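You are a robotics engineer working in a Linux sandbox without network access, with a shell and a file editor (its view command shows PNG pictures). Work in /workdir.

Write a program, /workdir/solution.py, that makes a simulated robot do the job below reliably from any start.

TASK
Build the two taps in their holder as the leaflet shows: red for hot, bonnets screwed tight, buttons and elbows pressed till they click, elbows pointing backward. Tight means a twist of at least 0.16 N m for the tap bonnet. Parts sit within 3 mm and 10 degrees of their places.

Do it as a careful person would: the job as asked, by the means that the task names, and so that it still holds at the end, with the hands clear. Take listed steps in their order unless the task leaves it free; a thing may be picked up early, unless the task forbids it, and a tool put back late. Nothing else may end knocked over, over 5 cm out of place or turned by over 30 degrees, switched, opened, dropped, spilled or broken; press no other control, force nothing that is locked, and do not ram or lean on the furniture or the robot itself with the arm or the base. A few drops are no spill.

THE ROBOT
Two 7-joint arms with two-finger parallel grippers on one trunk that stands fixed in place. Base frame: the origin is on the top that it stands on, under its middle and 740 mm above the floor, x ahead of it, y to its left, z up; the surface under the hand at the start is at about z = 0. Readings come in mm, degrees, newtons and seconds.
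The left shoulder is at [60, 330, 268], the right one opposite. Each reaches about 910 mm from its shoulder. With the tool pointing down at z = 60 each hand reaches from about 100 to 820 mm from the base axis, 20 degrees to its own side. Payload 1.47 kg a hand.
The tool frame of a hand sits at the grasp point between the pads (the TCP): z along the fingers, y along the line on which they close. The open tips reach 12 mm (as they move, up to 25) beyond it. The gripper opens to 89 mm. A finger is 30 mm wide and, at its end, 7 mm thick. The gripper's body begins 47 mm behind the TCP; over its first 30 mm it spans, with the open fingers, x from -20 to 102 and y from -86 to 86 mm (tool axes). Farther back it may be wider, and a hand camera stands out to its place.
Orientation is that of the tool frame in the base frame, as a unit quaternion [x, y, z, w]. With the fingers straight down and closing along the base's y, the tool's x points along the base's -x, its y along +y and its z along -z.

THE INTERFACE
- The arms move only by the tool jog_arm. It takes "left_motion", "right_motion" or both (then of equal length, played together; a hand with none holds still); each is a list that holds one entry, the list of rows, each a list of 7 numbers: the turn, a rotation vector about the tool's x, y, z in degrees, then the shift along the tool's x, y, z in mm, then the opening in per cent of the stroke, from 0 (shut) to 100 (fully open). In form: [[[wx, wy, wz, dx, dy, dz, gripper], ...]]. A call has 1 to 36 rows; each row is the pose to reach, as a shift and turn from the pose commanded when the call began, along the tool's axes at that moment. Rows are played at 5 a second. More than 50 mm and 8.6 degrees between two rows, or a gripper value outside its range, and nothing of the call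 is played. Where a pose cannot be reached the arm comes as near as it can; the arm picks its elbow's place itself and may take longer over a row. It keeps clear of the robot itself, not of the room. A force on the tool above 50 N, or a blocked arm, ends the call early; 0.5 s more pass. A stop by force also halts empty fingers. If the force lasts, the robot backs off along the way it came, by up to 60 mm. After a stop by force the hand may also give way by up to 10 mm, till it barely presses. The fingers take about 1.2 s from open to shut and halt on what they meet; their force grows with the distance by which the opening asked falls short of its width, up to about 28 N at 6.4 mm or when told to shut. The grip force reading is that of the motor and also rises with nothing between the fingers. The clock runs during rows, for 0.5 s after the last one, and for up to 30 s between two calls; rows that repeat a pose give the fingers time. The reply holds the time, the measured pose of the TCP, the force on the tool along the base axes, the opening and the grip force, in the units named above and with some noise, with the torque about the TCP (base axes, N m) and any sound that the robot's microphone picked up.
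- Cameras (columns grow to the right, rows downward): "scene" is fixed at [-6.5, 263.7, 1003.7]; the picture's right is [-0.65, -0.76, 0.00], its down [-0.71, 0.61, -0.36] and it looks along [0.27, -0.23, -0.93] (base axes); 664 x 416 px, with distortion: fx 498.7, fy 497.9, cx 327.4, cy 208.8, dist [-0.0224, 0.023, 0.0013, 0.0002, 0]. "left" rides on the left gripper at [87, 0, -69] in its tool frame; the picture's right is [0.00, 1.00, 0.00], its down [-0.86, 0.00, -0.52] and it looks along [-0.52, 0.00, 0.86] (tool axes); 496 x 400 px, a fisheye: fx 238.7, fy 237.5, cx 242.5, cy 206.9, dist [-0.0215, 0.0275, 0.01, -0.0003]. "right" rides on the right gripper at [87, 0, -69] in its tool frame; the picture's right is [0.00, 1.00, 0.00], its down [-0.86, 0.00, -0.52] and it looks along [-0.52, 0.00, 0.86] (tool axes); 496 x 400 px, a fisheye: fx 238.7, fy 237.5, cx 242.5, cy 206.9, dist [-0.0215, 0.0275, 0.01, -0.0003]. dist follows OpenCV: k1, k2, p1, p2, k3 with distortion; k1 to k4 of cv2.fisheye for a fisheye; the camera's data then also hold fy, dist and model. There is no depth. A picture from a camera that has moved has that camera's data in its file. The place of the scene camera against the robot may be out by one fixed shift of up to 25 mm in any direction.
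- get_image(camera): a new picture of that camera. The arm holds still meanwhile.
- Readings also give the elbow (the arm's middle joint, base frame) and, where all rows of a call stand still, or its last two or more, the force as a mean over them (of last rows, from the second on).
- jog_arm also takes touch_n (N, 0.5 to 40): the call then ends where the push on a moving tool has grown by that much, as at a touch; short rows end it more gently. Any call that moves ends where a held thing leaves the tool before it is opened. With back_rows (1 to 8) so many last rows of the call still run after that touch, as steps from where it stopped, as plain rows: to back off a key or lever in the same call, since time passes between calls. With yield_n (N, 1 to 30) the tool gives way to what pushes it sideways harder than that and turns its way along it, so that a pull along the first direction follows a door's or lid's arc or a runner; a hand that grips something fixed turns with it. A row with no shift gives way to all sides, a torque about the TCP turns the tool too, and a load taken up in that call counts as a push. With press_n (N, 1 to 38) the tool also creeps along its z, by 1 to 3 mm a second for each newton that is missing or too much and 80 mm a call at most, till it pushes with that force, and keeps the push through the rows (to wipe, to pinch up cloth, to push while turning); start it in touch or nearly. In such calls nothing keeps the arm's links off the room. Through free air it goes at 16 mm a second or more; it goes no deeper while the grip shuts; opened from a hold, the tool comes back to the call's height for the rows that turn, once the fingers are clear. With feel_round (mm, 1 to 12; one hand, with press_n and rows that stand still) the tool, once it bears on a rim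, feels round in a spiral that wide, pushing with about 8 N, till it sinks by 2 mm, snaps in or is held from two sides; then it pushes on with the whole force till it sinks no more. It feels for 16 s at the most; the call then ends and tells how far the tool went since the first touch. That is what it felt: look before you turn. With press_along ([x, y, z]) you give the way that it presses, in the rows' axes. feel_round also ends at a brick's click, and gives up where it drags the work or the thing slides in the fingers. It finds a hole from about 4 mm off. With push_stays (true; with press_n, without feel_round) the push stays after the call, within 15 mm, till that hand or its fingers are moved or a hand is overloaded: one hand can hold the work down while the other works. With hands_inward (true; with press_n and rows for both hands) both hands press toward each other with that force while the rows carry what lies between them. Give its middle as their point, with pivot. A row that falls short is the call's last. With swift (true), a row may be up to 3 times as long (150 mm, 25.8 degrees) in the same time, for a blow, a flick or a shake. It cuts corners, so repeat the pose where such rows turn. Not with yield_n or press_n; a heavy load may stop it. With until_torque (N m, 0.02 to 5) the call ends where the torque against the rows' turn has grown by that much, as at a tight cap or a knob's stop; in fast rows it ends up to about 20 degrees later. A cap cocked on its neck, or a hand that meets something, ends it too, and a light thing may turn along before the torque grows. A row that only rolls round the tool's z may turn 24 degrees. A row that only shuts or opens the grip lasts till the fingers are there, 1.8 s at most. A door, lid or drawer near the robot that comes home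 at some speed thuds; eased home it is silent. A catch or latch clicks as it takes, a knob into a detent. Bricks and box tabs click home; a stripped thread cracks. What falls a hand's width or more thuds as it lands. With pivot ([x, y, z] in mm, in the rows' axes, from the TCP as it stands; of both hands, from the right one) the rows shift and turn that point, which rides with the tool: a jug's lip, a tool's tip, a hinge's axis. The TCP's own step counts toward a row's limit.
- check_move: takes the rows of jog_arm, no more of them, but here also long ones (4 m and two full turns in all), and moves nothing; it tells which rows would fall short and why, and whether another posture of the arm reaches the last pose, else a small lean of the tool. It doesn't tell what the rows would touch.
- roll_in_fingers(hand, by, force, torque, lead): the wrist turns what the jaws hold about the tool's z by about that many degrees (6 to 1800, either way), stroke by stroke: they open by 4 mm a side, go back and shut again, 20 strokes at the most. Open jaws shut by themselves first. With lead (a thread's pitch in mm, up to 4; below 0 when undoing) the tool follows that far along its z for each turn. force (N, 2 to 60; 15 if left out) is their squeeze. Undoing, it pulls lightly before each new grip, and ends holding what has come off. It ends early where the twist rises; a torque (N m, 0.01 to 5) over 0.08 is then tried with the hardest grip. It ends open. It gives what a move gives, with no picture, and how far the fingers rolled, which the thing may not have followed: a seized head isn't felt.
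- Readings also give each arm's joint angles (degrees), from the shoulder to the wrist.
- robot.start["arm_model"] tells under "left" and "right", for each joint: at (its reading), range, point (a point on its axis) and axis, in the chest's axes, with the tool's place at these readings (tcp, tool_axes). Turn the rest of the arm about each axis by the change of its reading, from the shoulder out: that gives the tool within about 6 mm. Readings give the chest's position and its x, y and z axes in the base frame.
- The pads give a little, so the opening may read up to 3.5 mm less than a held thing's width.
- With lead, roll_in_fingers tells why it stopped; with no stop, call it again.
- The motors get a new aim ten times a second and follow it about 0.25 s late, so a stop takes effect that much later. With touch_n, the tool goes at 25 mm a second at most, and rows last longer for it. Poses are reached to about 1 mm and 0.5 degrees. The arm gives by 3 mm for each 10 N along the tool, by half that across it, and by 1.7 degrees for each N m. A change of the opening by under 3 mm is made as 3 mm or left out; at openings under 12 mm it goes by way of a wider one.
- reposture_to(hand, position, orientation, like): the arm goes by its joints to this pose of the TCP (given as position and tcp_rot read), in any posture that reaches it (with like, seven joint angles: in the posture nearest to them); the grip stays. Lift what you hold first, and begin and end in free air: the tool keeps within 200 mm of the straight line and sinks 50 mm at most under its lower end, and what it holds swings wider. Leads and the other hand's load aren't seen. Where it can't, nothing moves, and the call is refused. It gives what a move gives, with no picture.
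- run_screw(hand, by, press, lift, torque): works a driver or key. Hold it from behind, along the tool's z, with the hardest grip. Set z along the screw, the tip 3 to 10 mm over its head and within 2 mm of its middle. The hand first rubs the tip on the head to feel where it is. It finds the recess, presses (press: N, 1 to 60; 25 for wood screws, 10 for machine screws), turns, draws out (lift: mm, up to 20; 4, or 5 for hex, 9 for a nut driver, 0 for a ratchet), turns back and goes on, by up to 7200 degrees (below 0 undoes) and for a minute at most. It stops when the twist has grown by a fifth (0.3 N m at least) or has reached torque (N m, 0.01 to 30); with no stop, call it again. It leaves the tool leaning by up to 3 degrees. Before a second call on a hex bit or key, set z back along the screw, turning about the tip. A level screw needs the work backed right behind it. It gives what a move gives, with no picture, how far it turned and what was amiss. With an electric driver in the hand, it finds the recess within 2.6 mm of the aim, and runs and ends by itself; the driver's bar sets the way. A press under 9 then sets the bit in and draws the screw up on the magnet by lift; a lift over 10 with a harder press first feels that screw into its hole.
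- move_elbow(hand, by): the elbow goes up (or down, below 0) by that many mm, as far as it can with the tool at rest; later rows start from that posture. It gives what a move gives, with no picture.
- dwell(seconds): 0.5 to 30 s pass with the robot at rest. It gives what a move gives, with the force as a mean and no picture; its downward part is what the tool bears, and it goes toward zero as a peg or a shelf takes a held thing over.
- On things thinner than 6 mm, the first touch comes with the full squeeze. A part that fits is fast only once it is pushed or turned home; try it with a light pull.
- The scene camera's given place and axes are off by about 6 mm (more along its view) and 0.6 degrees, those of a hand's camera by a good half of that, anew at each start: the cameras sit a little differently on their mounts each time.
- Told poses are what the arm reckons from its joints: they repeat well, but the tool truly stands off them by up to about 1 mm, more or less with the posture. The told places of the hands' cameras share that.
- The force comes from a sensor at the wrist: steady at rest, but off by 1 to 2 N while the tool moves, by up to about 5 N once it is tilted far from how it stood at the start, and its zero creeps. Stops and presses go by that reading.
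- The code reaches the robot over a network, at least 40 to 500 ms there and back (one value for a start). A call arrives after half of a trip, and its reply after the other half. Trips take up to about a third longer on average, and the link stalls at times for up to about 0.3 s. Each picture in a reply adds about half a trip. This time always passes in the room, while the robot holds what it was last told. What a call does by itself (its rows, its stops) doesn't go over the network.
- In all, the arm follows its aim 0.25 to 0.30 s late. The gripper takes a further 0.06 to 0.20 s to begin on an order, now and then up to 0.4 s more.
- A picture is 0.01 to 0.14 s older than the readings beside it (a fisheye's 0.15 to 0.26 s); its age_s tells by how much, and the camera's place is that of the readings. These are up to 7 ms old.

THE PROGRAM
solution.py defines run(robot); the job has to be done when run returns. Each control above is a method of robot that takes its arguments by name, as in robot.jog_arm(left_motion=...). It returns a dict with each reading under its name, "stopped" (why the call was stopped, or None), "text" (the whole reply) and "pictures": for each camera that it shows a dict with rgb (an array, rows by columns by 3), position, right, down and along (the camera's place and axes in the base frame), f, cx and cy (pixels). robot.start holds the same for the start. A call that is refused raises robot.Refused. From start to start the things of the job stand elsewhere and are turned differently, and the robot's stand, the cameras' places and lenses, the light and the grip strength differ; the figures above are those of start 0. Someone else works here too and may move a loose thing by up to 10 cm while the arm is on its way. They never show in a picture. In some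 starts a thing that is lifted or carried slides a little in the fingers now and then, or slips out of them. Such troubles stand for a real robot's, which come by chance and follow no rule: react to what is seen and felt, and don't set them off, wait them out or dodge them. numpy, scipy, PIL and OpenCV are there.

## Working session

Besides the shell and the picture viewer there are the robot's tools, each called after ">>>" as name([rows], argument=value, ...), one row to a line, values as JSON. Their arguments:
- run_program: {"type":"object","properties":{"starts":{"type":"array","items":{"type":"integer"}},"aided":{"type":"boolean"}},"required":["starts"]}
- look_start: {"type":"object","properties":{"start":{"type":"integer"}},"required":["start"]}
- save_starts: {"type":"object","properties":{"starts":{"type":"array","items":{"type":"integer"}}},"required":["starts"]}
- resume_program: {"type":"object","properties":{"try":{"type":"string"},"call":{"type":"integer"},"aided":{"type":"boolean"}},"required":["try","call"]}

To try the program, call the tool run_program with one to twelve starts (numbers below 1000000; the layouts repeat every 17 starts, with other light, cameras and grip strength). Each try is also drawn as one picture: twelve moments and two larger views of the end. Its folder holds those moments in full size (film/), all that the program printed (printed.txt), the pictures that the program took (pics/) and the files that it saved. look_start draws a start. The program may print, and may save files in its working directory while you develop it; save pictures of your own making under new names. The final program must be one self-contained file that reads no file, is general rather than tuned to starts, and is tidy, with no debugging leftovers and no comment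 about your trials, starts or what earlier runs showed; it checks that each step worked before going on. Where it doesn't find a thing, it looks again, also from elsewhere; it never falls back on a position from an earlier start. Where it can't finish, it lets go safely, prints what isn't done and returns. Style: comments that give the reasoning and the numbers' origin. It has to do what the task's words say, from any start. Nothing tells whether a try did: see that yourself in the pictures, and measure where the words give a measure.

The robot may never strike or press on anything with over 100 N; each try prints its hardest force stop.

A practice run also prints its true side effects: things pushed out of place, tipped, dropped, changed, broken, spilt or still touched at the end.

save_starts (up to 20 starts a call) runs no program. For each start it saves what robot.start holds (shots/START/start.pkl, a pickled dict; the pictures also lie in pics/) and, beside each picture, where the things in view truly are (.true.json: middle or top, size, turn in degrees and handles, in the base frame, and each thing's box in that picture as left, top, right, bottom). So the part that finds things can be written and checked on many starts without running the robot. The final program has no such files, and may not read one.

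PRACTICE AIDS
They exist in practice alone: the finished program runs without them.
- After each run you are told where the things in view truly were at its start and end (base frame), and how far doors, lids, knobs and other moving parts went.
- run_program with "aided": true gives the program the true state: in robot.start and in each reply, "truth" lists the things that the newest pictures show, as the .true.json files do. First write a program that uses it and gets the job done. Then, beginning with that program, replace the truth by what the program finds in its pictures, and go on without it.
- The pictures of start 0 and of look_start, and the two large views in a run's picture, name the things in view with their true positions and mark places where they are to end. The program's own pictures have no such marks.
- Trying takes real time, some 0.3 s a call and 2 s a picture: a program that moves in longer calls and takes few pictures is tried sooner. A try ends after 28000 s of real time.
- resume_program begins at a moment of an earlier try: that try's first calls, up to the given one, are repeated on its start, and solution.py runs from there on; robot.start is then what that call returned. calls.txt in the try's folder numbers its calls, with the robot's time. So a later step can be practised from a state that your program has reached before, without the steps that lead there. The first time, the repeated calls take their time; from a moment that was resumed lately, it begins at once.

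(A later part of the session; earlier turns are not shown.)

```bash
cd /workdir; cat src/10_base.py src/25_hand.py src/30_arm.py
```

```text
import contextlib
import itertools
import re

import cv2
import numpy as np
from scipy import ndimage, optimize, sparse, spatial
from scipy.spatial.transform import Rotation

X, Y, Z = np.eye(3)


class Trouble(Exception):
    """A step did not work out; the caller looks again and may try anew."""


class NoWay(Trouble):
    """An arm cannot get to a pose."""


# A fit to pictures that show too little ends in an error of numpy's or OpenCV's; that too is worth another look.
FAULTS = (Trouble, ValueError, IndexError, cv2.error)


# ---------------------------------------------------------------- geometry

def unit(v):
    return v / np.maximum(np.linalg.norm(v, axis=-1, keepdims=True), 1e-12)


def turn(axis, degrees):
    return Rotation.from_rotvec(np.asarray(axis, float) * degrees, degrees=True).as_matrix()


def rotvec(R):
    return Rotation.from_matrix(R).as_rotvec(degrees=True)


def heading(v):
    return np.degrees(np.arctan2(v[..., 1], v[..., 0]))


def wrap(degrees):
    return (degrees + 180) % 360 - 180


def pose(R=np.eye(3), p=(0, 0, 0)):
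    T = np.eye(4)
    T[:3, :3], T[:3, 3] = R, p
    return T


def shifted(T, by):
    return pose(T[:3, :3], T[:3, 3] + by)


def placed(T, points):
    """Points of a frame (or of a stack of frames) in the frame above it."""
    return points @ np.swapaxes(T[..., :3, :3], -1, -2) + (T[..., None, :3, 3] if T.ndim > 2 else T[:3, 3])


def tool_axes(yaw, lean=0.0):
    """Fingers down, the camera looking towards yaw; a lean above 0 raises the camera's side."""
    return turn(Z, yaw) @ turn(Y, lean) @ np.diag([-1.0, 1.0, -1.0])


def between(A, B, share):
    R = A[:3, :3] @ turn(rotvec(A[:3, :3].T @ B[:3, :3]), share)
    return pose(R, A[:3, 3] + share * (B[:3, 3] - A[:3, 3]))



# ---------------------------------------------------------------- the hand and the room

PAD = 15.0   # half the width of a finger


def box(low, high, step):
    """Points on the faces of a box."""
    axes = [np.linspace(a, b, int(np.ceil(abs(b - a) / step)) + 1) for a, b in zip(low, high)]
    points = np.stack(np.meshgrid(*axes), -1).reshape(-1, 3)
    return points[(np.isclose(points, low) | np.isclose(points, high)).any(1)]


def tube(radius, low, high, step, middle=(0, 0)):
    """Points on the wall and the ends of an upright cylinder."""
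    angle = np.linspace(0, 2 * np.pi, int(2 * np.pi * radius / step) + 6, endpoint=False)
    circle = np.c_[np.cos(angle), np.sin(angle), np.zeros(len(angle))]
    rings = [(radius, z) for z in np.linspace(low, high, int((high - low) / step) + 2)]
    rings += [(r, z) for r in np.arange(0, radius, step) for z in (low, high)]
    return np.concatenate([circle * r + (*middle, z) for r, z in rings])


def reach(width):
    """How far the fingertips stand beyond the TCP; they swing on an arc as they open."""
    return float(np.interp(width, (0, 8, 27, 36, 52.7, 70.7, 88.7), (24.4, 25.1, 25.1, 24.5, 22.4, 18.3, 12.4)))


def finger_boxes(width):
    gap, tip = width / 2, reach(width)
    boxes = np.array([((-PAD, gap, tip - 40), (PAD, gap + 7, tip)), ((-12, gap + 7, tip - 40), (12, gap + 14, tip - 7))])
    return np.r_[boxes, boxes * (1, -1, 1)]


def finger_points(*widths):
    """Points on the ends and the narrow sides of the fingers; only those can be the lowest."""
    clouds = []
    for corners in np.concatenate([finger_boxes(width) for width in widths]):
        cloud = box(*corners, 3.5)
        clouds.append(cloud[(cloud[:, 2] == corners[1, 2]) | (np.abs(cloud[:, 0]) == corners[1, 0])])
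    return np.concatenate(clouds)


def link_boxes(width):
    """The links that carry the fingers, and the gripper's body."""
    gap, tip = width / 2, reach(width)
    links = np.array([((-15, gap, tip - 55), (15, gap + 23, tip - 39)), ((-15, gap + 20, tip - 65), (15, gap + 36, tip - 45)),
                      ((-15, 40, -75), (15, min(gap + 49, 86), tip - 52))])
    return np.r_[links, links * (1, -1, 1), [((-32, -54, -150), (32, 54, -47))]]


def hand_points(width):
    """The hand behind the fingers, with the camera, its bracket and the box opposite."""
    rest = [((32, -12, -120), (76, 12, -80)), ((72, -20, -100), (112, 20, -55)), ((-58, -18, -120), (-32, 18, -72))]
    return np.concatenate([box(*corners, 14) for corners in (*link_boxes(width), *rest)])


def envelope(width, load=None):
    """All that rides with the tool while the fingers are no wider open than width."""
    points = np.r_[box((-PAD, -width / 2 - 14, 0), (PAD, width / 2 + 14, 25), 12), hand_points(width)]
    return points if load is None else np.r_[points, load]


class Room:
    """How high things stand on the bench, by the square millimetre, and the same grown sideways.

    loose_top is the height that clears any loose part, wherever someone may have moved it.
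    """

    CORNER, SIZE = (-250, -1000), (1100, 2000)
    MARGINS = (1, 2, 3, 5, 8, 14, 25)

    def __init__(self, clouds, loose_top):
        self.loose_top = loose_top
        points, heights = np.concatenate(clouds), np.zeros(self.SIZE, np.float32)
        np.maximum.at(heights.reshape(-1), self.cells(points), points[:, 2].astype(np.float32))
        self.grown = {}
        for margin in range(1, self.MARGINS[-1] + 1):
            # Squares and crosses in turn grow a point into an octagon.
            shape = cv2.MORPH_RECT if margin % 2 else cv2.MORPH_CROSS
            heights = cv2.dilate(heights, cv2.getStructuringElement(shape, (3, 3)))
            if margin in self.MARGINS:
                self.grown[margin] = heights

    def cells(self, points):
        i, j = ((points[..., k] + (0.5 - self.CORNER[k])).astype(np.int32).clip(0, self.SIZE[k] - 1) for k in (0, 1))
        return i * self.SIZE[1] + j

    def headroom(self, points, margin):
        """For each set of points, the least height above what stands within the margin of them."""
        return (points[..., 2] - self.grown[margin].take(self.cells(points))).min(-1)

    def headrooms(self, points):
        """The same for all margins, along the last axis."""
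        cells = self.cells(points)
        return np.stack([(points[..., 2] - heights.take(cells)).min(-1) for heights in self.grown.values()], -1)

    def widest(self, headrooms, above):
        """The widest margin that leaves that much headroom."""
        return ((headrooms > above) * self.MARGINS).max(-1)

    def elbowroom(self, points, above):
        return self.widest(self.headrooms(points), above)

# ---------------------------------------------------------------- the arms

# Balls that stand for the right arm stretched upright (the left is its mirror image): link, middle
# from the foot, radius. They were matched to the arms' outlines in pictures, and
# round the foot to the distances at which the robot stops its hands.
BODY = np.array([
    (0, 0, 0, 5, 58), (0, 0, 0, 55, 72), (0, 0, 0, 105, 60), (1, 0, 0, 160, 57), (1, 0, 0, 215, 52),
    (1, 0, 0, 268, 57), (1, 0, 45, 268, 54), (2, 0, 95, 268, 40), (2, 0, 95, 330, 45), (2, 0, 50, 390, 48),
    (2, 0, 0, 420, 48), (3, 10, 0, 500, 48), (3, 52, 0, 561, 50), (4, 52, -90, 561, 48), (4, 20, -85, 620, 42),
    (4, -15, -40, 665, 44), (4, -25, 0, 700, 44), (5, -25, 0, 770, 42), (5, -25, -55, 840, 36), (5, -25, -65, 904, 38),
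    (6, -25, 0, 904, 42), (6, -101, 0, 870, 42), (6, -101, 0, 925, 44), (6, -101, 0, 980, 42)], float)

# The same for the hand, in the tool frame: the fingers' tips, the fingers, their links, the body, the camera and the box opposite.
HAND_BALLS = np.array([(x, side * y, z, radius) for side in (1, -1) for x, y, z, radius in (
    (8, 15, 17, 13), (-8, 15, 17, 13), (0, 18, -8, 20), (0, 36, -42, 30), (0, 22, -90, 38))] + [(92, 0, -78, 26), (-42, 0, -95, 23)], float)
STROKE = 88.8       # the fingers' widest opening
CRUISE = 140.0      # an empty hand stays above jars and boxes even where the map has missed them
CRAMPED = -0.55     # the least merit of a posture that is still worth a try: the robot may stop short of it
STANDOFF = 30.0     # the open fingers come and go along their own direction for this far


def standing_off(T):
    return T @ pose(p=-STANDOFF * Z)


def in_the_clear(T, room, points):
    """The lowest pose over T in which the points that ride with the tool have as much room as they can get."""
    rises = np.arange(0, 161, 5.0)
    cloud = placed(T, points) + rises[:, None, None] * Z
    worth = np.minimum(room.elbowroom(cloud, 8), 14) + np.minimum(cloud[..., 2].min(1) - room.loose_top, 0) - rises / 30
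    return shifted(T, rises[worth.argmax()] * Z)


class Arm:
    """One arm: its kinematics, and the robot's calls in terms of poses in the base frame."""

    def __init__(self, robot, side, clicks):
        self.robot, self.side = robot, side
        self.clicks = clicks   # what was heard of catches: True where one took, False where one came undone
        self.sign = 1 if side == "left" else -1
        model = robot.start["arm_model"][side]
        chest = pose(np.array(robot.start["chest axes"]).T, robot.start["chest position"])
        self.limits = np.array(model["range"])
        self.points = placed(chest, np.array(model["point"]))
        self.axes = unit(np.array(model["axis"]) @ chest[:3, :3].T)
        # The model is told for the posture at the start; it is kept for the arm stretched upright.
        links, points, axes = self.chain(-np.array([model["at"]]))
        self.points, self.axes = points[0], axes[0]
        tool = pose(Rotation.from_matrix(np.array(model["tool_axes"]).T).as_matrix(), model["tcp"])
        self.tool = links[0, -1] @ chest @ tool
        self.foot = self.points[0] * (1, 1, 0)
        # Out of the other arm's way, an arm rests high up on its own side.
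        self.rest = self.station(45, 300, 330, 90)
        self.rest_q = self.inverse(self.rest[None])[0][0]
        self.resting = (np.r_[self.body(self.rest_q[None])[0], placed(self.rest, HAND_BALLS[:, :3])][None],
                        np.r_[BODY[:, 4], HAND_BALLS[:, 3]])
        self.other, self.parked = None, True
        self.barred = []   # poses that have not worked out
        # The camera's mount and colour cast, and the holder's pose as this arm reckons it.
        self.mount, self.cast, self.holder = np.zeros(7), None, None
        self.opening = STROKE
        self.read(robot.start)
        self.aim = self.pose

    # -- kinematics, for many postures at once

    def chain(self, q):
        """How each link has moved from the upright posture, and a point and the axis of each joint."""
        links = np.tile(np.eye(4), (len(q), 8, 1, 1))
        points, axes = np.zeros((2, len(q), 7, 3))
        for j, (point, axis) in enumerate(zip(self.points, self.axes)):
            R, t = links[:, j, :3, :3], links[:, j, :3, 3]
            points[:, j], axes[:, j] = R @ point + t, R @ axis
            R = R @ turn(axis, q[:, j, None])
            links[:, j + 1, :3, :3], links[:, j + 1, :3, 3] = R, points[:, j] - R @ point
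        return links, points, axes

    def forward(self, q):
        links, points, axes = self.chain(q)
        return links[:, -1] @ self.tool, points, axes

    def body(self, q):
        """The middles of the balls that stand for the arm."""
        links = self.chain(q)[0][:, BODY[:, 0].astype(int)]
        return (links[..., :3, :3] @ (self.foot + BODY[:, 1:4] * (1, -self.sign, 1))[..., None])[..., 0] + links[..., :3, 3]

    def rough(self, targets, swivel):
        """A first guess at the postures with the elbow up for tool poses."""
        wrist = targets[:, :3, 3] - 200 * targets[:, :3, 2] - self.foot
        far = np.hypot(wrist[:, 0], wrist[:, 1])
        q = np.zeros((len(targets), 7))
        q[:, 0] = -self.sign * heading(wrist) - swivel
        q[:, 1] = np.interp(far, (150, 400, 700), (-60, -5, 55))
        q[:, 2] = swivel
        q[:, 3] = np.interp(far, (150, 400, 700), (168, 135, 45))
        q[:, 5] = 180 - q[:, 1] - q[:, 3]
        left = rotvec(np.swapaxes(self.forward(q)[0][:, :3, :3], 1, 2) @ targets[:, :3, :3])
        q[:, 6] = left[:, 2] * (self.axes[6] @ self.tool[:3, 2])
        return q

    def inverse(self, targets, swivel=0.0, near=None):
        """Postures for tool poses, with the third joint at swivel or as in the postures near, and which of them exist."""
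        q = self.rough(targets, swivel) if near is None else near.copy()
        free = [0, 1, 3, 4, 5, 6]
        for _ in range(30):
            T, points, axes = self.forward(q)
            # 200 mm, about the hand's length, weighs a turn against a shift.
            miss = np.c_[targets[:, :3, 3] - T[:, :3, 3],
                         200 * np.radians(rotvec(targets[:, :3, :3] @ np.swapaxes(T[:, :3, :3], 1, 2)))]
            if np.abs(miss).max() < 0.1:
                break
            J = np.concatenate([np.cross(axes, T[:, None, :3, 3] - points), 200 * axes], 2)[:, free]
            step = np.degrees(np.linalg.solve(J @ np.swapaxes(J, 1, 2) + 100 * np.eye(6), J @ miss[..., None]))[..., 0]
            q[:, free] += step * np.minimum(1, 25 / (np.abs(step).max(1, keepdims=True) + 1e-9))
        q[:, [0, 4, 6]] = wrap(q[:, [0, 4, 6]])
        return q, (self.play(q) > 3) & (np.abs(miss).max(1) < 1)

    def play(self, q):
        """How far each posture keeps from the joints' limits."""
        return np.minimum(q - self.limits[:, 0], self.limits[:, 1] - q).min(1)

    # -- calls

    def read(self, reply):
        side = self.side
        self.pose = pose(Rotation.from_quat(reply[side + "_tcp_rot"]).as_matrix(), reply[side + "_position"])
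        self.q = np.array(reply[side + "_joint angles"])
        self.width = reply[side + "_grip_width"]
        self.force = np.array(reply[side + "_contact_force"])
        self.clicks += [sound == "snap" for sound in re.findall("snap|pop", str(reply.get("heard")))]
        if reply.get("stopped"):
            self.aim = self.pose
            if "left the tool" in reply["stopped"]:
                raise Trouble("it slipped out of the fingers")
        return reply

    def call(self, control, **arguments):
        try:
            return self.read(getattr(self.robot, control)(**arguments))
        except self.robot.Refused as refusal:
            raise NoWay(f"the robot refused a move ({refusal})") from None

    def rows(self, poses):
        return [[*map(float, rotvec(T[:3, :3])), *map(float, T[:3, 3]), float(100 * self.opening / STROKE)]
                for T in np.linalg.inv(self.aim) @ np.array(poses)]

    def steps(self, path, step):
        """The path cut into rows; a row may be 50 mm and 8.6 degrees long."""
        poses = [self.aim]
        for goal in path:
            last = poses[-1]
            count = max(np.linalg.norm(goal[:3, 3] - last[:3, 3]) / step,
                        np.linalg.norm(rotvec(last[:3, :3].T @ goal[:3, :3])) / 8, 1e-6)
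            count = int(np.ceil(count))
            poses += [between(last, goal, (i + 1) / count) for i in range(count)]
        return poses[1:]

    def move(self, *path, step=40, **options):
        """Go through the poses; tells why the robot stopped, or None."""
        poses = self.steps(path, step)
        for first in range(0, len(poses), 36):
            part = poses[first:first + 36]
            reply = self.call("jog_arm", **{self.side + "_motion": [self.rows(part)]}, **options)
            # The arm gives by up to half a millimetre for each newton.
            short = np.linalg.norm(self.pose[:3, 3] - part[-1][:3, 3]) > 3 + 0.6 * np.linalg.norm(self.force)
            if reply["stopped"] or short:
                self.aim = self.pose
                return reply["stopped"] or "fell short"
            # The robot's own aim is not told. The arm scatters about it, so the readings slowly give it away.
            self.aim = between(part[-1], self.pose, 0.25 * (np.linalg.norm(self.force) < 2))
        return None

    def reposture(self, q):
        """Goes to a posture by the joints; tells whether the robot took it."""
        T = self.forward(q[None])[0][0]
        try:
            reply = self.call("reposture_to", hand=self.side, position=T[:3, 3].tolist(),
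                              orientation=Rotation.from_matrix(T[:3, :3]).as_quat().tolist(), like=q.tolist())
        except NoWay:
            return False
        if reply["stopped"]:
            raise Trouble(reply["stopped"])
        self.aim = T
        return np.abs(self.q - q).max() < 25

    def wait(self):
        self.call("dwell", seconds=0.5)

    def fingers(self, opening):
        """Opens or shuts the fingers, and waits till they stand."""
        self.opening = opening
        self.move(self.aim)
        for _ in range(4):
            before = self.width
            self.wait()
            if abs(self.width - before) < 0.5:
                break

    def look(self):
        """A picture at rest: it is up to 0.26 s old, and the arm follows its aim 0.3 s late."""
        self.wait()
        return Shot(self.robot.get_image(camera=self.side)["pictures"][self.side], self)

    # -- keeping clear

    def gap(self, poses, q, room):
        """How far the arm, in the postures q with the tool at the poses, keeps from the robot and the room."""
        balls, radii = self.body(q), BODY[:, 4]
        far = BODY[:, 0] >= 5
        mine = np.concatenate([balls[:, far], placed(poses, HAND_BALLS[:, :3])], 1), np.r_[radii[far], HAND_BALLS[:, 3]]
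        near, other = BODY[:, 0] <= 2, self.other.resting
        gaps = [(np.linalg.norm(a[:, :, None] - b[:, None], axis=3) - ra[:, None] - rb).min((1, 2))
                for (a, ra), (b, rb) in ((mine, (balls[:, near], radii[near])), (mine, other), ((balls, radii), other))]
        # The map is grown by 25 mm, which stands in for the outer half of each ball.
        around = np.array([X, -X, Y, -Y, -1.4 * Z]) * 0.7
        beyond = BODY[:, 0] >= 3
        under = balls[:, beyond, None] + (around - 0.35 * Z) * radii[beyond, None, None]
        return np.min([*gaps, room.headroom(under.reshape(len(q), -1, 3), 25)], 0)

    def postures(self, poses, room, *others):
        """The best posture for each pose, and a merit for it that is above 0 where it will do.

        The others are poses that go with these, and have to be reached with the elbow in the same place.
        """
        best, merit = np.zeros((len(poses), 7)), np.full(len(poses), -np.inf)
        for swivel in (0, 25, -25, 50, -50):
            # The plain posture with the elbow on top is kept wherever it has room.
            open_ = np.flatnonzero(merit < 0.5)
            if len(open_):
                targets = np.concatenate([group[open_] for group in (poses, *others)])
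                q, exists = self.inverse(targets, swivel)
                worth = np.minimum((self.gap(targets, q, room) - 12) / 30, (self.play(q) - 4) / 12).clip(None, 1)
                for T in self.barred:
                    # What is much like a pose that has failed is a last resort.
                    apart = np.abs((targets - T) * (50, 50, 50, 1)).max((1, 2))
                    exists &= apart > 3
                    worth = np.where(apart > 15, worth, np.minimum(worth, 0) - 0.02)
                worth = np.where(exists, worth - np.abs(worth * swivel) / 70, -np.inf).reshape(-1, len(open_)).min(0)
                better = np.flatnonzero(worth > merit[open_])
                best[open_[better]], merit[open_[better]] = q[better], worth[better]
        return best, merit

    def clearance(self, q, room, points):
        """The room, up to 14 mm, round the arm and round points that ride with the tool; their lowest; the tool's places."""
        poses = self.forward(q)[0]
        cloud = placed(poses, points)
        return np.minimum(self.gap(poses, q, room) + 4, room.elbowroom(cloud, 8)).clip(None, 14), cloud[..., 2].min(1), poses[:, :3, 3]

    def way(self, goal, room, points, cruise, attempt):
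        """Postures through which the arm can go to the goal, all joints at an even pace; None if none are found."""
        ends, heights, places = self.clearance(np.array([self.q, goal]), room, points)

        def free(q):
            # Near its ends a way may be as narrow and as low as they are.
            clear, lowest, path = self.clearance(q, room, points)
            away = np.linalg.norm((path[:, None] - places)[..., :2], axis=2)
            return ((clear >= (ends - 1 + 0.1 * away).min(1).clip(None, 14))
                    & (lowest > (np.minimum(heights, cruise) - 10 + away / 2).min(1).clip(None, cruise))), path

        def passable(a, b):
            good, path = free(np.linspace(a, b, int(np.abs(b - a)[:6].max() / 2.5 + abs(b - a)[6] / 10) + 3))
            # The robot refuses a way that strays 200 mm from the straight line or sinks by 50.
            stray = np.linalg.norm(path - np.linspace(path[0], path[-1], len(path)), axis=1).max()
            return good.all() and stray < 170 and path[:, 2].min() > path[[0, -1], 2].min() - 35

        if attempt == 0 and passable(self.q, goal):
            return [goal]
        # Stops are drawn ever farther from the direct way: shoulder back, elbow open, arm aside and swivelled.
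        share, back, wider, aside, swivel = np.random.default_rng(attempt).uniform(
            (-0.2, -0.6, -0.2, -0.7, -0.7), (1.2, 1, 1, 0.7, 0.7), (500, 5)).T
        far = np.linspace(0.25, 6, len(share)).clip(None, 1)[:, None]
        stops = self.q + share.clip(0, 1)[:, None] * (goal - self.q) + 50 * far * np.c_[
            far[:, 0] * (aside - swivel), -back, far[:, 0] * swivel, -wider, 0 * share, back + wider, 0 * share]
        # Routes grow from both ends till one stop is reached from both.
        trees = [[self.q]], [[goal]]
        for stop in stops[(self.play(stops) > 8) & free(stops)[0]]:
            joined = []
            for tree in trees:
                for route in tree[:1] + sorted(tree[1:], key=lambda route: np.abs(route[-1] - stop).sum())[:2]:
                    if passable(route[-1], stop):
                        joined.append(route)
                        tree.append(route + [stop])
                        break
            if len(joined) == 2:
                route = joined[0] + [stop] + joined[1][::-1]
                for k in range(len(route) - 2, 0, -1):
                    if len(route) > 3 and passable(route[k - 1], route[k + 1]):
                        del route[k]
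                return route[1:]
        return None

    def draped(self, stops, room, points):
        """The way through the stops in short steps, each let down as far as the room allows."""
        route = [self.q]
        for stop in stops:
            poses = self.forward(np.linspace(route[-1], stop, 10))[0]
            length = np.linalg.norm(np.diff(poses[:, :3, 3], axis=0), axis=1).sum()
            route += list(np.linspace(route[-1], stop, int(max(length / 12, np.abs(stop - route[-1]).max() / 5)) + 2)[1:])
        route, drops = np.array(route), np.arange(0, 201, 5.0)
        poses = self.forward(route)[0]
        clouds = placed(poses, points)
        fits = np.array([(room.headroom(clouds - drop * Z, 14) > 8) & (clouds[..., 2].min(1) - drop >= room.loose_top) for drop in drops])
        most = drops[np.maximum(np.cumprod(fits, 0).sum(0) - 1, 0)]
        most[[0, -1]] = 0
        steps = np.abs(np.arange(len(route))[:, None] - np.arange(len(route)))
        for _ in range(3):
            # The way climbs by no more than 15 mm a step.
            low = np.array([shifted(T, -drop * Z) for T, drop in zip(poses, (most + 15 * steps).min(1))])
            q, exists = self.inverse(low, near=route)
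            bad = ~exists | (np.abs(q - route).max(1) > 45) | (self.gap(low, q, room) < self.gap(poses, route, room).clip(None, 20) - 2)
            if not bad.any():
                return q
            most[bad] = 0
        return route

    def low_way(self, goal, room, points, attempt):
        """Of several ways for a load, the shortest and lowest, in short steps; None if none is found."""
        routes = []
        for draw in range(10 * attempt, 10 * attempt + 10):
            stops = self.way(goal, room, points, room.loose_top, draw)
            if stops:
                routes.append(self.draped(stops, room, points))
                if len(stops) == 1:
                    break
        return min(routes, key=lambda route: self.forward(route)[0][:, 2, 3].sum(), default=None)

    def creep(self, route):
        """Goes through postures a row each, which is slower than by the joints; tells whether the robot did so."""
        for stretch in np.array_split(route[1:], (len(route) + 4) // 6):
            stop = self.move(*self.forward(stretch)[0], step=25)
            if stop and stop != "fell short":
                raise Trouble(stop)
            # In rows the robot picks the elbow's place itself, and may stray from the plan.
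            if (stop or np.abs(self.q - stretch[-1]).max() > 8) and not self.reposture(stretch[-1]):
                return False
        return True

    def lift_gap(self, T, room, points):
        """The least gap, up to 12 mm, on the way from a pose straight up into the clear."""
        poses = np.array([between(T, in_the_clear(T, room, points), share) for share in (0.3, 0.6, 1)])
        q, exists = self.inverse(poses, near=np.tile(self.q, (3, 1)))
        return min(np.where(exists, self.gap(poses, q, room), -20).min(), 12)

    def rise(self, room, points):
        """Goes up into the clear; where the robot's own body is in the way, first back along the fingers.

        Asked for a pose that it cannot reach, the robot may swing the elbow far round.
        """
        stop = None
        for _ in range(3):
            back = standing_off(self.aim)
            free = room.headroom(placed(back, points), 1) > 0
            if stop or free and self.lift_gap(back, room, points) > self.lift_gap(self.aim, room, points) + 1:
                self.move(back, step=10, touch_n=10)
            start = in_the_clear(self.aim, room, points)
            stop = self.move(start, step=15) if start[2, 3] > self.aim[2, 3] else None
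            if stop is None:
                return
            if stop != "fell short":
                raise Trouble(stop)

    def travel(self, goal, room, opening, load=None):
        """Goes to a pose in free air, from above, and sets the fingers. load is the points of what is held, in the tool frame."""
        if not self.other.parked:
            self.other.park(room)
        self.parked = False
        q, merit = self.postures(goal[None], room)
        if merit[0] <= CRAMPED:
            raise NoWay(f"the {self.side} arm does not reach {goal[:3, 3].round()}")
        points = envelope(max(opening, self.width), load)
        self.rise(room, points)
        over = in_the_clear(goal, room, points)
        q, exists = self.inverse(over[None], q[0, 2])
        if not exists[0]:
            q, merit = self.postures(over[None], room)
        # The way is planned by the joints, for only so is it known where the elbow will be.
        for attempt in range(4):
            if attempt == 3 or merit[0] <= CRAMPED:
                self.barred.append(goal)
                raise NoWay(f"the {self.side} arm finds no way to {goal[:3, 3].round()}")
            # A load goes low and slowly: should it slip out, it neither falls far nor is flung along the bench.
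            route = self.way(q[0], room, points, CRUISE, attempt) if load is None else self.low_way(q[0], room, points, attempt)
            if route is not None and (all(map(self.reposture, route)) if load is None else self.creep(route)):
                break
        if opening != self.opening:
            self.opening = opening
            self.move(self.aim)
        if over[2, 3] > goal[2, 3]:
            stop = self.move(goal, step=15)
            if stop == "fell short":
                self.barred.append(goal)
                raise NoWay(f"the {self.side} arm fell short of {goal[:3, 3].round()}")
            if stop:
                raise Trouble(stop)

    def park(self, room):
        self.travel(self.rest, room, 0.0)
        self.parked = True

    def station(self, bearing, far, z, twist):
        """A pose round the arm's foot; bearing and twist count towards the arm's own side."""
        return pose(tool_axes(self.sign * (bearing + twist)), self.foot + turn(Z, self.sign * bearing) @ (far, 0, z))
```

```bash
cd /workdir; sed -n 1,135p runs/044_start348/log.txt | cut -c1-150 | sed -n 54,135p; python3 - <<'E'
import cv2,glob,numpy as np
fs=sorted(glob.glob('runs/044_start348/film/*.png'))
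ims=[cv2.imread(f) for f in fs]; print(ims[0].shape)
ims=[cv2.resize(i,(480,int(480*i.shape[0]/i.shape[1]))) for i in ims]
cv2.imwrite('v/a.png',np.vstack([np.hstack(ims[i:i+4]) for i in (0,4,8)]))
E
```

```text
 574 ==== 6 spring blue t739 cpu74
 589  inspect left spring [316.6 205.4  12.5] score 0.65 moved [-0.2  1.2  0. ] true-est [0.6 0.4 0.5] tilt 0/0
 596  picked left lean 0 w 4.3 width 12.9 grip at [-11.9   0.   21.4]
 599 DROP ('spring', 'blue') [337.5  93.7 103.1]
 602 TROUBLE in travel dropped
 603  let go at [ 28.4  32.9 102.9] F [-0.4 -0.5 -0.3] w 0.0
 623  inspect left spring [511.8 487.8   7. ] GONE
 640  inspect left spring [363.4  88.8  17. ] GONE
 656  inspect right spring [327.4 -33.2  17. ] GONE
 676  search [325.8  62.  103.5] [('elbow', array([ 504., -263.,   10.])), ('elbow', array([ 337., -263.,   10.])), ('bonnet', array([ 427., -238.,   
 691  inspect left spring [417.8  80.    7. ] score 0.49 moved [ 2.1 -1.1 -1.5] true-est [0.1 0.1 0.5] tilt 90/90
 699  picked left lean 10 w 4.6 width 12.2 grip at [-6.   0.  24.5]
 710  let go at [-130.5 -179.7    5.6] F [-0.7 -0.5 -0.2] w 12.2
 713  put down [ 167.  -151.1    6. ]
 731  inspect left spring [ 160.  -150.5    6. ] GONE
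 748  inspect left spring [389.8 178.    7. ] GONE
 767  inspect right spring [355.8 -36.   17. ] GONE
 785  inspect left spring [325.8  92.   17. ] GONE
 805  search [ 160.  -150.5    6. ] [('elbow', array([ 504., -263.,   10.])), ('bonnet', array([ 427., -238.,   12.])), ('button', array([294., 388., 
 822  inspect left spring [ 161.6 -148.8    5.5] score 0.38 moved [-0.6 -0.6  0. ] true-est [0.  0.4 0.5] tilt 90/90
 831  picked left lean 60 w 3.1 width 12.2 grip at [-11.4   0.   24.2]
 840  in hand False w 12.2 lean -30 true-est [0.9 1.3 0.2] tilt 2/0
 842  let go at [ -0.4 -41.8  66.9] F [ 0.1 -0.4  0.3] w 12.2
 858  look spring block [-0.3  0.2  9.8] [-0.2 -0.  -0.3] part [ -0.4 -41.6  55. ] rot [ 0.   0.  -0.3] score 1.00 true-est [-1.   0.6 -0.6] tilt 0/0 
 858 ==== 7 washer red t1130 cpu116
 872  inspect left washer [366.6 278.7  15.5] score 0.80 moved [-0.3 -0.8  0.2] true-est [-0.3  0.2  0.3] tilt 0/0
 879  picked left lean 0 w 5.0 width 17.7 grip at [ 0.4  0.  23.4]
 881 DROP ('washer', 'red') [370.4 213.4  65.3]
 884 TROUBLE in travel dropped
 885  let go at [ 66.8 140.6  37.3] F [-0.3  0.  -0.2] w 0.0
 902  inspect left washer [364.8 217.5  15.5] score 0.80 moved [-0.4  0.2  0.2] true-est [0.6 0.3 0.3] tilt 0/0
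 909  picked left lean 0 w 4.8 width 17.7 grip at [-0.2  0.  23.5]
 916  in hand False w 17.7 lean 0 true-est [ 0.6 -0.3  0.7] tilt 0/0
 918  let go at [ 0.2 42.2 68.8] F [ 0.2 -0.3  0.4] w 17.7
 935  look washer block [-0.   0.2 10.2] [-0.3 -0.2 -0.4] part [ 0.2 41.6 69.1] rot [ 0.1 -0.4 -0.2] score 0.77 true-est [ 0.3  1.3 -0.2] tilt 0/0 ste
 935 ==== 8 washer blue t1224 cpu122
 950  inspect left washer [368.  179.8   8.5] score 0.56 moved [-0.4 -0.3 -0.4] true-est [ 0.4  1.5 -1.1] tilt 38/0
 957  let go at [ 72.3 148.4   8.7] F [-1.5 -1.5  8.6] w 6.8
 958    fell short left [-2.  -3.1 -6. ] at [370.  176.7  38.6] [  24.   -0.    2.  155.    0.   25. -148.]
 960    fell short left [2.2 2.7 5.5] at [367.4 179.2  63.1] [  24.   -6.    2.  155.    0.   31. -148.]
 960 TROUBLE in pick the fingers shut to 6.8 mm, which is not the washer
 976  inspect left washer [367.6 179.5   8.1] score 0.78 moved [ 1.5 -5.2  0.7] true-est [0.9 0.7 0.2] tilt 90/90
 985  picked left lean 50 w 3.5 width 17.3 grip at [-13.    0.   23.2]
1001  in hand False w 17.3 lean -40 true-est [ 0.   0.6 -0.4] tilt 180/0
1003  let go at [ -0.2 -41.3  75.1] F [0.3 0.3 0.6] w 17.3
1019  look washer block [-0.2  0.2  9.9] [-0.2  0.1 -0.3] part [ -1.  -41.6  68.6] rot [-0.   0.1 -0.4] score 0.78 true-est [0.6 0.5 0.4] tilt 180/0 s
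1019 ==== 9 bonnet red t1335 cpu128
1034  inspect left bonnet [ 248.2 -255.9   11.7] score 0.85 moved [-0.5 -1.3 -0.6] true-est [1.3 1.2 0.6] tilt 0/0
1041  picked left lean 0 w 5.0 width 34.7 grip at [ 0.   0.  20.8]
1050  in hand False w 34.7 lean 0 true-est [ 1.1 -0.8 -0.1] tilt 0/0
1052  let go at [ 0.4 42.1 64.1] F [0.  0.2 0.2] w 34.7
1068  look bonnet block [-0.   0.5 10.1] [-0.4  0.   0. ] part [-0.2 42.5 63.3] rot [-0.1  0.3  2.2] score 0.79 true-est [0.7 1.4 0.2] tilt 0/0 stem 
1080    * roll_in_fingers the twist at the wrist rose to the torque asked for  [0.0, 0.4, 0.5]
1081  screwed True
1093  look bonnet block [ 0.5  0.2 10. ] [-0.2 -0.1  0.3] part [ 0.4 42.7 55.6] rot [ 0.7 -0.5  0.3] score 0.87 true-est [ 0.2  0.4 -0.2] tilt 0/1 ste
1093 ==== 10 bonnet blue t1566 cpu131
1109  inspect right bonnet [ 427.4 -237.9   11.7] score 0.82 moved [ 0.2 -0.3 -1. ] true-est [0.4 0.2 1. ] tilt 0/0
1117  picked right lean 0 w 5.0 width 34.7 grip at [ 0.3  0.  20.8]
1123 DROP ('bonnet', 'blue') [359.7 -63.2  80. ]
1126 TROUBLE in travel dropped
1127  let go at [ 27.8 -62.  105.2] F [0.4 1.  0. ] w 0.0
1149  search [325.6 -32.1 104.9] [('button', array([294., 388.,   7.])), ('elbow', array([ 332., -258.,   10.])), ('elbow', array([ 503., -263.,   10.
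1165  inspect left bonnet [445.4 -55.1  11.6] score 0.69 moved [-0.8 -1.4  1. ] true-est [ 0.4  1.4 -0.3] tilt 180/180
1173  picked left lean -30 w 4.5 width 34.3 grip at [ 2.5  0.  21.2]
1185  let go at [-106.2 -202.2   18.3] F [-0.5  0.3  0.4] w 34.3
1188  put down [ 191.5 -172.6   18.3]
1194 REFUSED reposture_to it found no way there; nothing moved
1194    repost failed right [-43. -35.  -1. 132.  -1.  84. -89.] [ 27. -67.  50. 175.  49.  70. 102.]
1196 REFUSED reposture_to it found no way there; nothing moved
1196    repost failed right [ -2. -62.  24. 155.  24.  87.  10.] [ 27. -67.  50. 175.  49.  70. 102.]
1198 REFUSED reposture_to it found no way there; nothing moved
1198    repost failed right [  0. -62.  28. 148.  28.  92.  26.] [ 27. -67.  50. 175.  49.  70. 102.]
1198 TROUBLE in travel the right arm finds no way to [ 140. -147.   98.]
1212  inspect right bonnet [ 180.  -170.5   18.3] score 0.84 moved [-0.8  0.5 -1.3] true-est [-0.6  0.1  0. ] tilt 90/90
1230  inspect left bonnet [ 179.2 -170.    17. ] score 0.81 moved [-0.7 -0.7  0.7] true-est [ 0.9  0.7 -0.7] tilt 90/90
1242  picked right lean 50 w 4.4 width 33.7 grip at [ 0.1  0.  21.7]
1258  in hand False w 33.7 lean -40 true-est [ 0.5 -0.   1.5] tilt 0/0
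1260    * jog_arm stopped in row 12 (right hand): the force on the tool changed by as mu  [0.3, 0.3, -0.1]
1261  let go at [  0.6 -41.9  65.8] F [-0.9 -1.  -0.3] w 33.7
1277  look bonnet block [-0.   0.5  9.9] [-0.   0.1 -0.1] part [ -0.2 -41.6  63.7] rot [-0.6  0.4  0.7] score 0.84 true-est [0.4 0.6 0.6] tilt 0/1 ste
1289    * roll_in_fingers the twist at the wrist rose to the torque asked for  [0.3, 0.5, 0.0]
1290  screwed True
(400, 640, 3)
```

View /workdir/v/a.png

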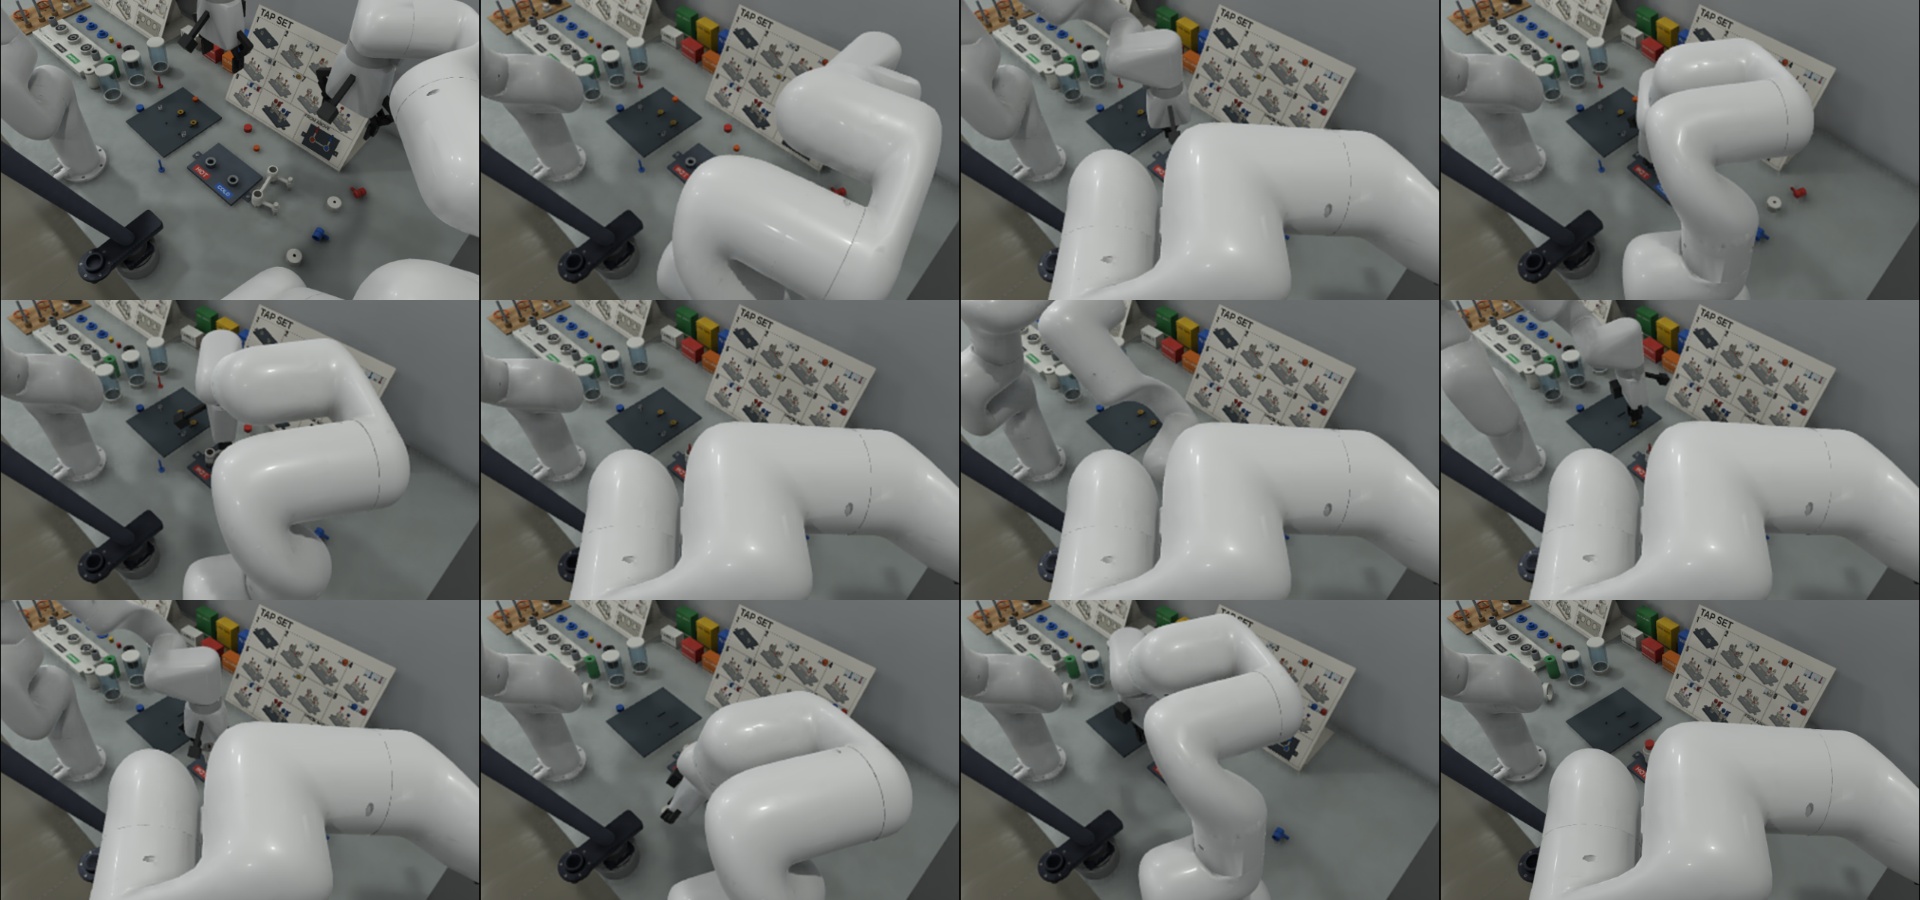

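```bash
cd /workdir; sed -n '1066,1100p' runs/044_start348/calls.txt | cut -c1-200; echo; awk 'NR>1100 && NR<1262' runs/044_start348/calls.txt | grep -v -E "dwell|get_image" | cut -c1-160 | head -70; python3 - <<'E'
import cv2,glob,numpy as np
fs=sorted(glob.glob('runs/044_start348/film/*.png'))
ims=[cv2.resize(cv2.imread(f)[:220,:320],None,fx=2,fy=2,interpolation=cv2.INTER_CUBIC) for f in fs[7:10]]
cv2.imwrite('v/a.png',np.hstack(ims))
E
```

```text
1066 1400.5 s reposture_to
1067 1401.5 s dwell
1068 1401.6 s get_image
1069 1403.8 s reposture_to
1070 1404.9 s reposture_to
1071 1406.5 s jog_arm
1072 1407.3 s jog_arm
1073 1409.5 s jog_arm
1074 1430.0 s roll_in_fingers
1075 1434.4 s jog_arm
1076 1473.9 s roll_in_fingers
1077 1477.9 s jog_arm
1078 1499.3 s roll_in_fingers
1079 1503.8 s jog_arm
1080 1552.1 s roll_in_fingers
1081 1553.5 s jog_arm
1082 1554.4 s jog_arm
1083 1556.6 s reposture_to
1084 1558.2 s jog_arm
1085 1559.3 s dwell
1086 1559.5 s get_image
1087 1561.0 s reposture_to
1088 1562.1 s reposture_to
1089 1563.2 s dwell
1090 1563.2 s get_image
1091 1564.5 s reposture_to
1092 1565.6 s dwell
1093 1565.7 s get_image
1094 1568.3 s reposture_to
1095 1574.0 s reposture_to
1096 1575.1 s dwell
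1097 1575.2 s get_image
1098 1576.6 s reposture_to
1099 1577.7 s reposture_to
1100 1578.8 s dwell

1102 1580.0 s reposture_to
1103 1581.1 s reposture_to
1106 1583.6 s reposture_to
1107 1584.6 s reposture_to
1110 1587.8 s reposture_to
1111 1589.4 s jog_arm
1112 1590.2 s jog_arm
1115 1593.6 s jog_arm
1116 1594.8 s jog_arm
1118 1597.2 s jog_arm
1119 1599.9 s jog_arm
1120 1601.7 s jog_arm
1121 1602.6 s reposture_to
1122 1604.2 s jog_arm
1123 1605.3 s reposture_to
1124 1606.7 s jog_arm
1125 1608.3 s jog_arm
1128 1612.0 s jog_arm
1130 1614.5 s jog_arm
1131 1620.3 s reposture_to
1132 1621.9 s jog_arm
1135 1625.1 s reposture_to
1138 1628.5 s reposture_to
1141 1635.2 s reposture_to
1144 1637.8 s reposture_to
1147 1640.3 s reposture_to
1150 1659.8 s reposture_to
1151 1663.0 s reposture_to
1152 1664.1 s reposture_to
1155 1667.3 s reposture_to
1156 1668.4 s reposture_to
1159 1670.9 s reposture_to
1162 1674.0 s reposture_to
1163 1675.1 s reposture_to
1166 1689.2 s reposture_to
1167 1690.8 s jog_arm
1168 1691.6 s jog_arm
1171 1695.8 s jog_arm
1172 1697.2 s jog_arm
1174 1699.5 s jog_arm
1175 1702.4 s jog_arm
1176 1704.2 s jog_arm
1177 1705.3 s reposture_to
1178 1706.9 s jog_arm
1179 1707.8 s reposture_to
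1180 1709.4 s jog_arm
1181 1710.5 s reposture_to
1182 1712.3 s jog_arm
1183 1713.2 s reposture_to
1184 1714.3 s jog_arm
1185 1716.6 s jog_arm
1186 1717.8 s jog_arm
1188 1720.3 s jog_arm
1189 1721.7 s jog_arm
1190 1722.9 s reposture_to
1191 1725.0 s reposture_to
1192 1727.2 s reposture_to
1193 1729.6 s jog_arm
1194 1732.5 s reposture_to
1195 1733.7 s reposture_to
1196 1736.6 s reposture_to
1199 1739.2 s reposture_to
1202 1742.5 s reposture_to
1203 1743.6 s reposture_to
1206 1746.4 s reposture_to
1207 1747.5 s reposture_to
1210 1754.7 s reposture_to
1211 1755.8 s reposture_to
1212 1757.5 s reposture_to
1213 1759.7 s reposture_to
```

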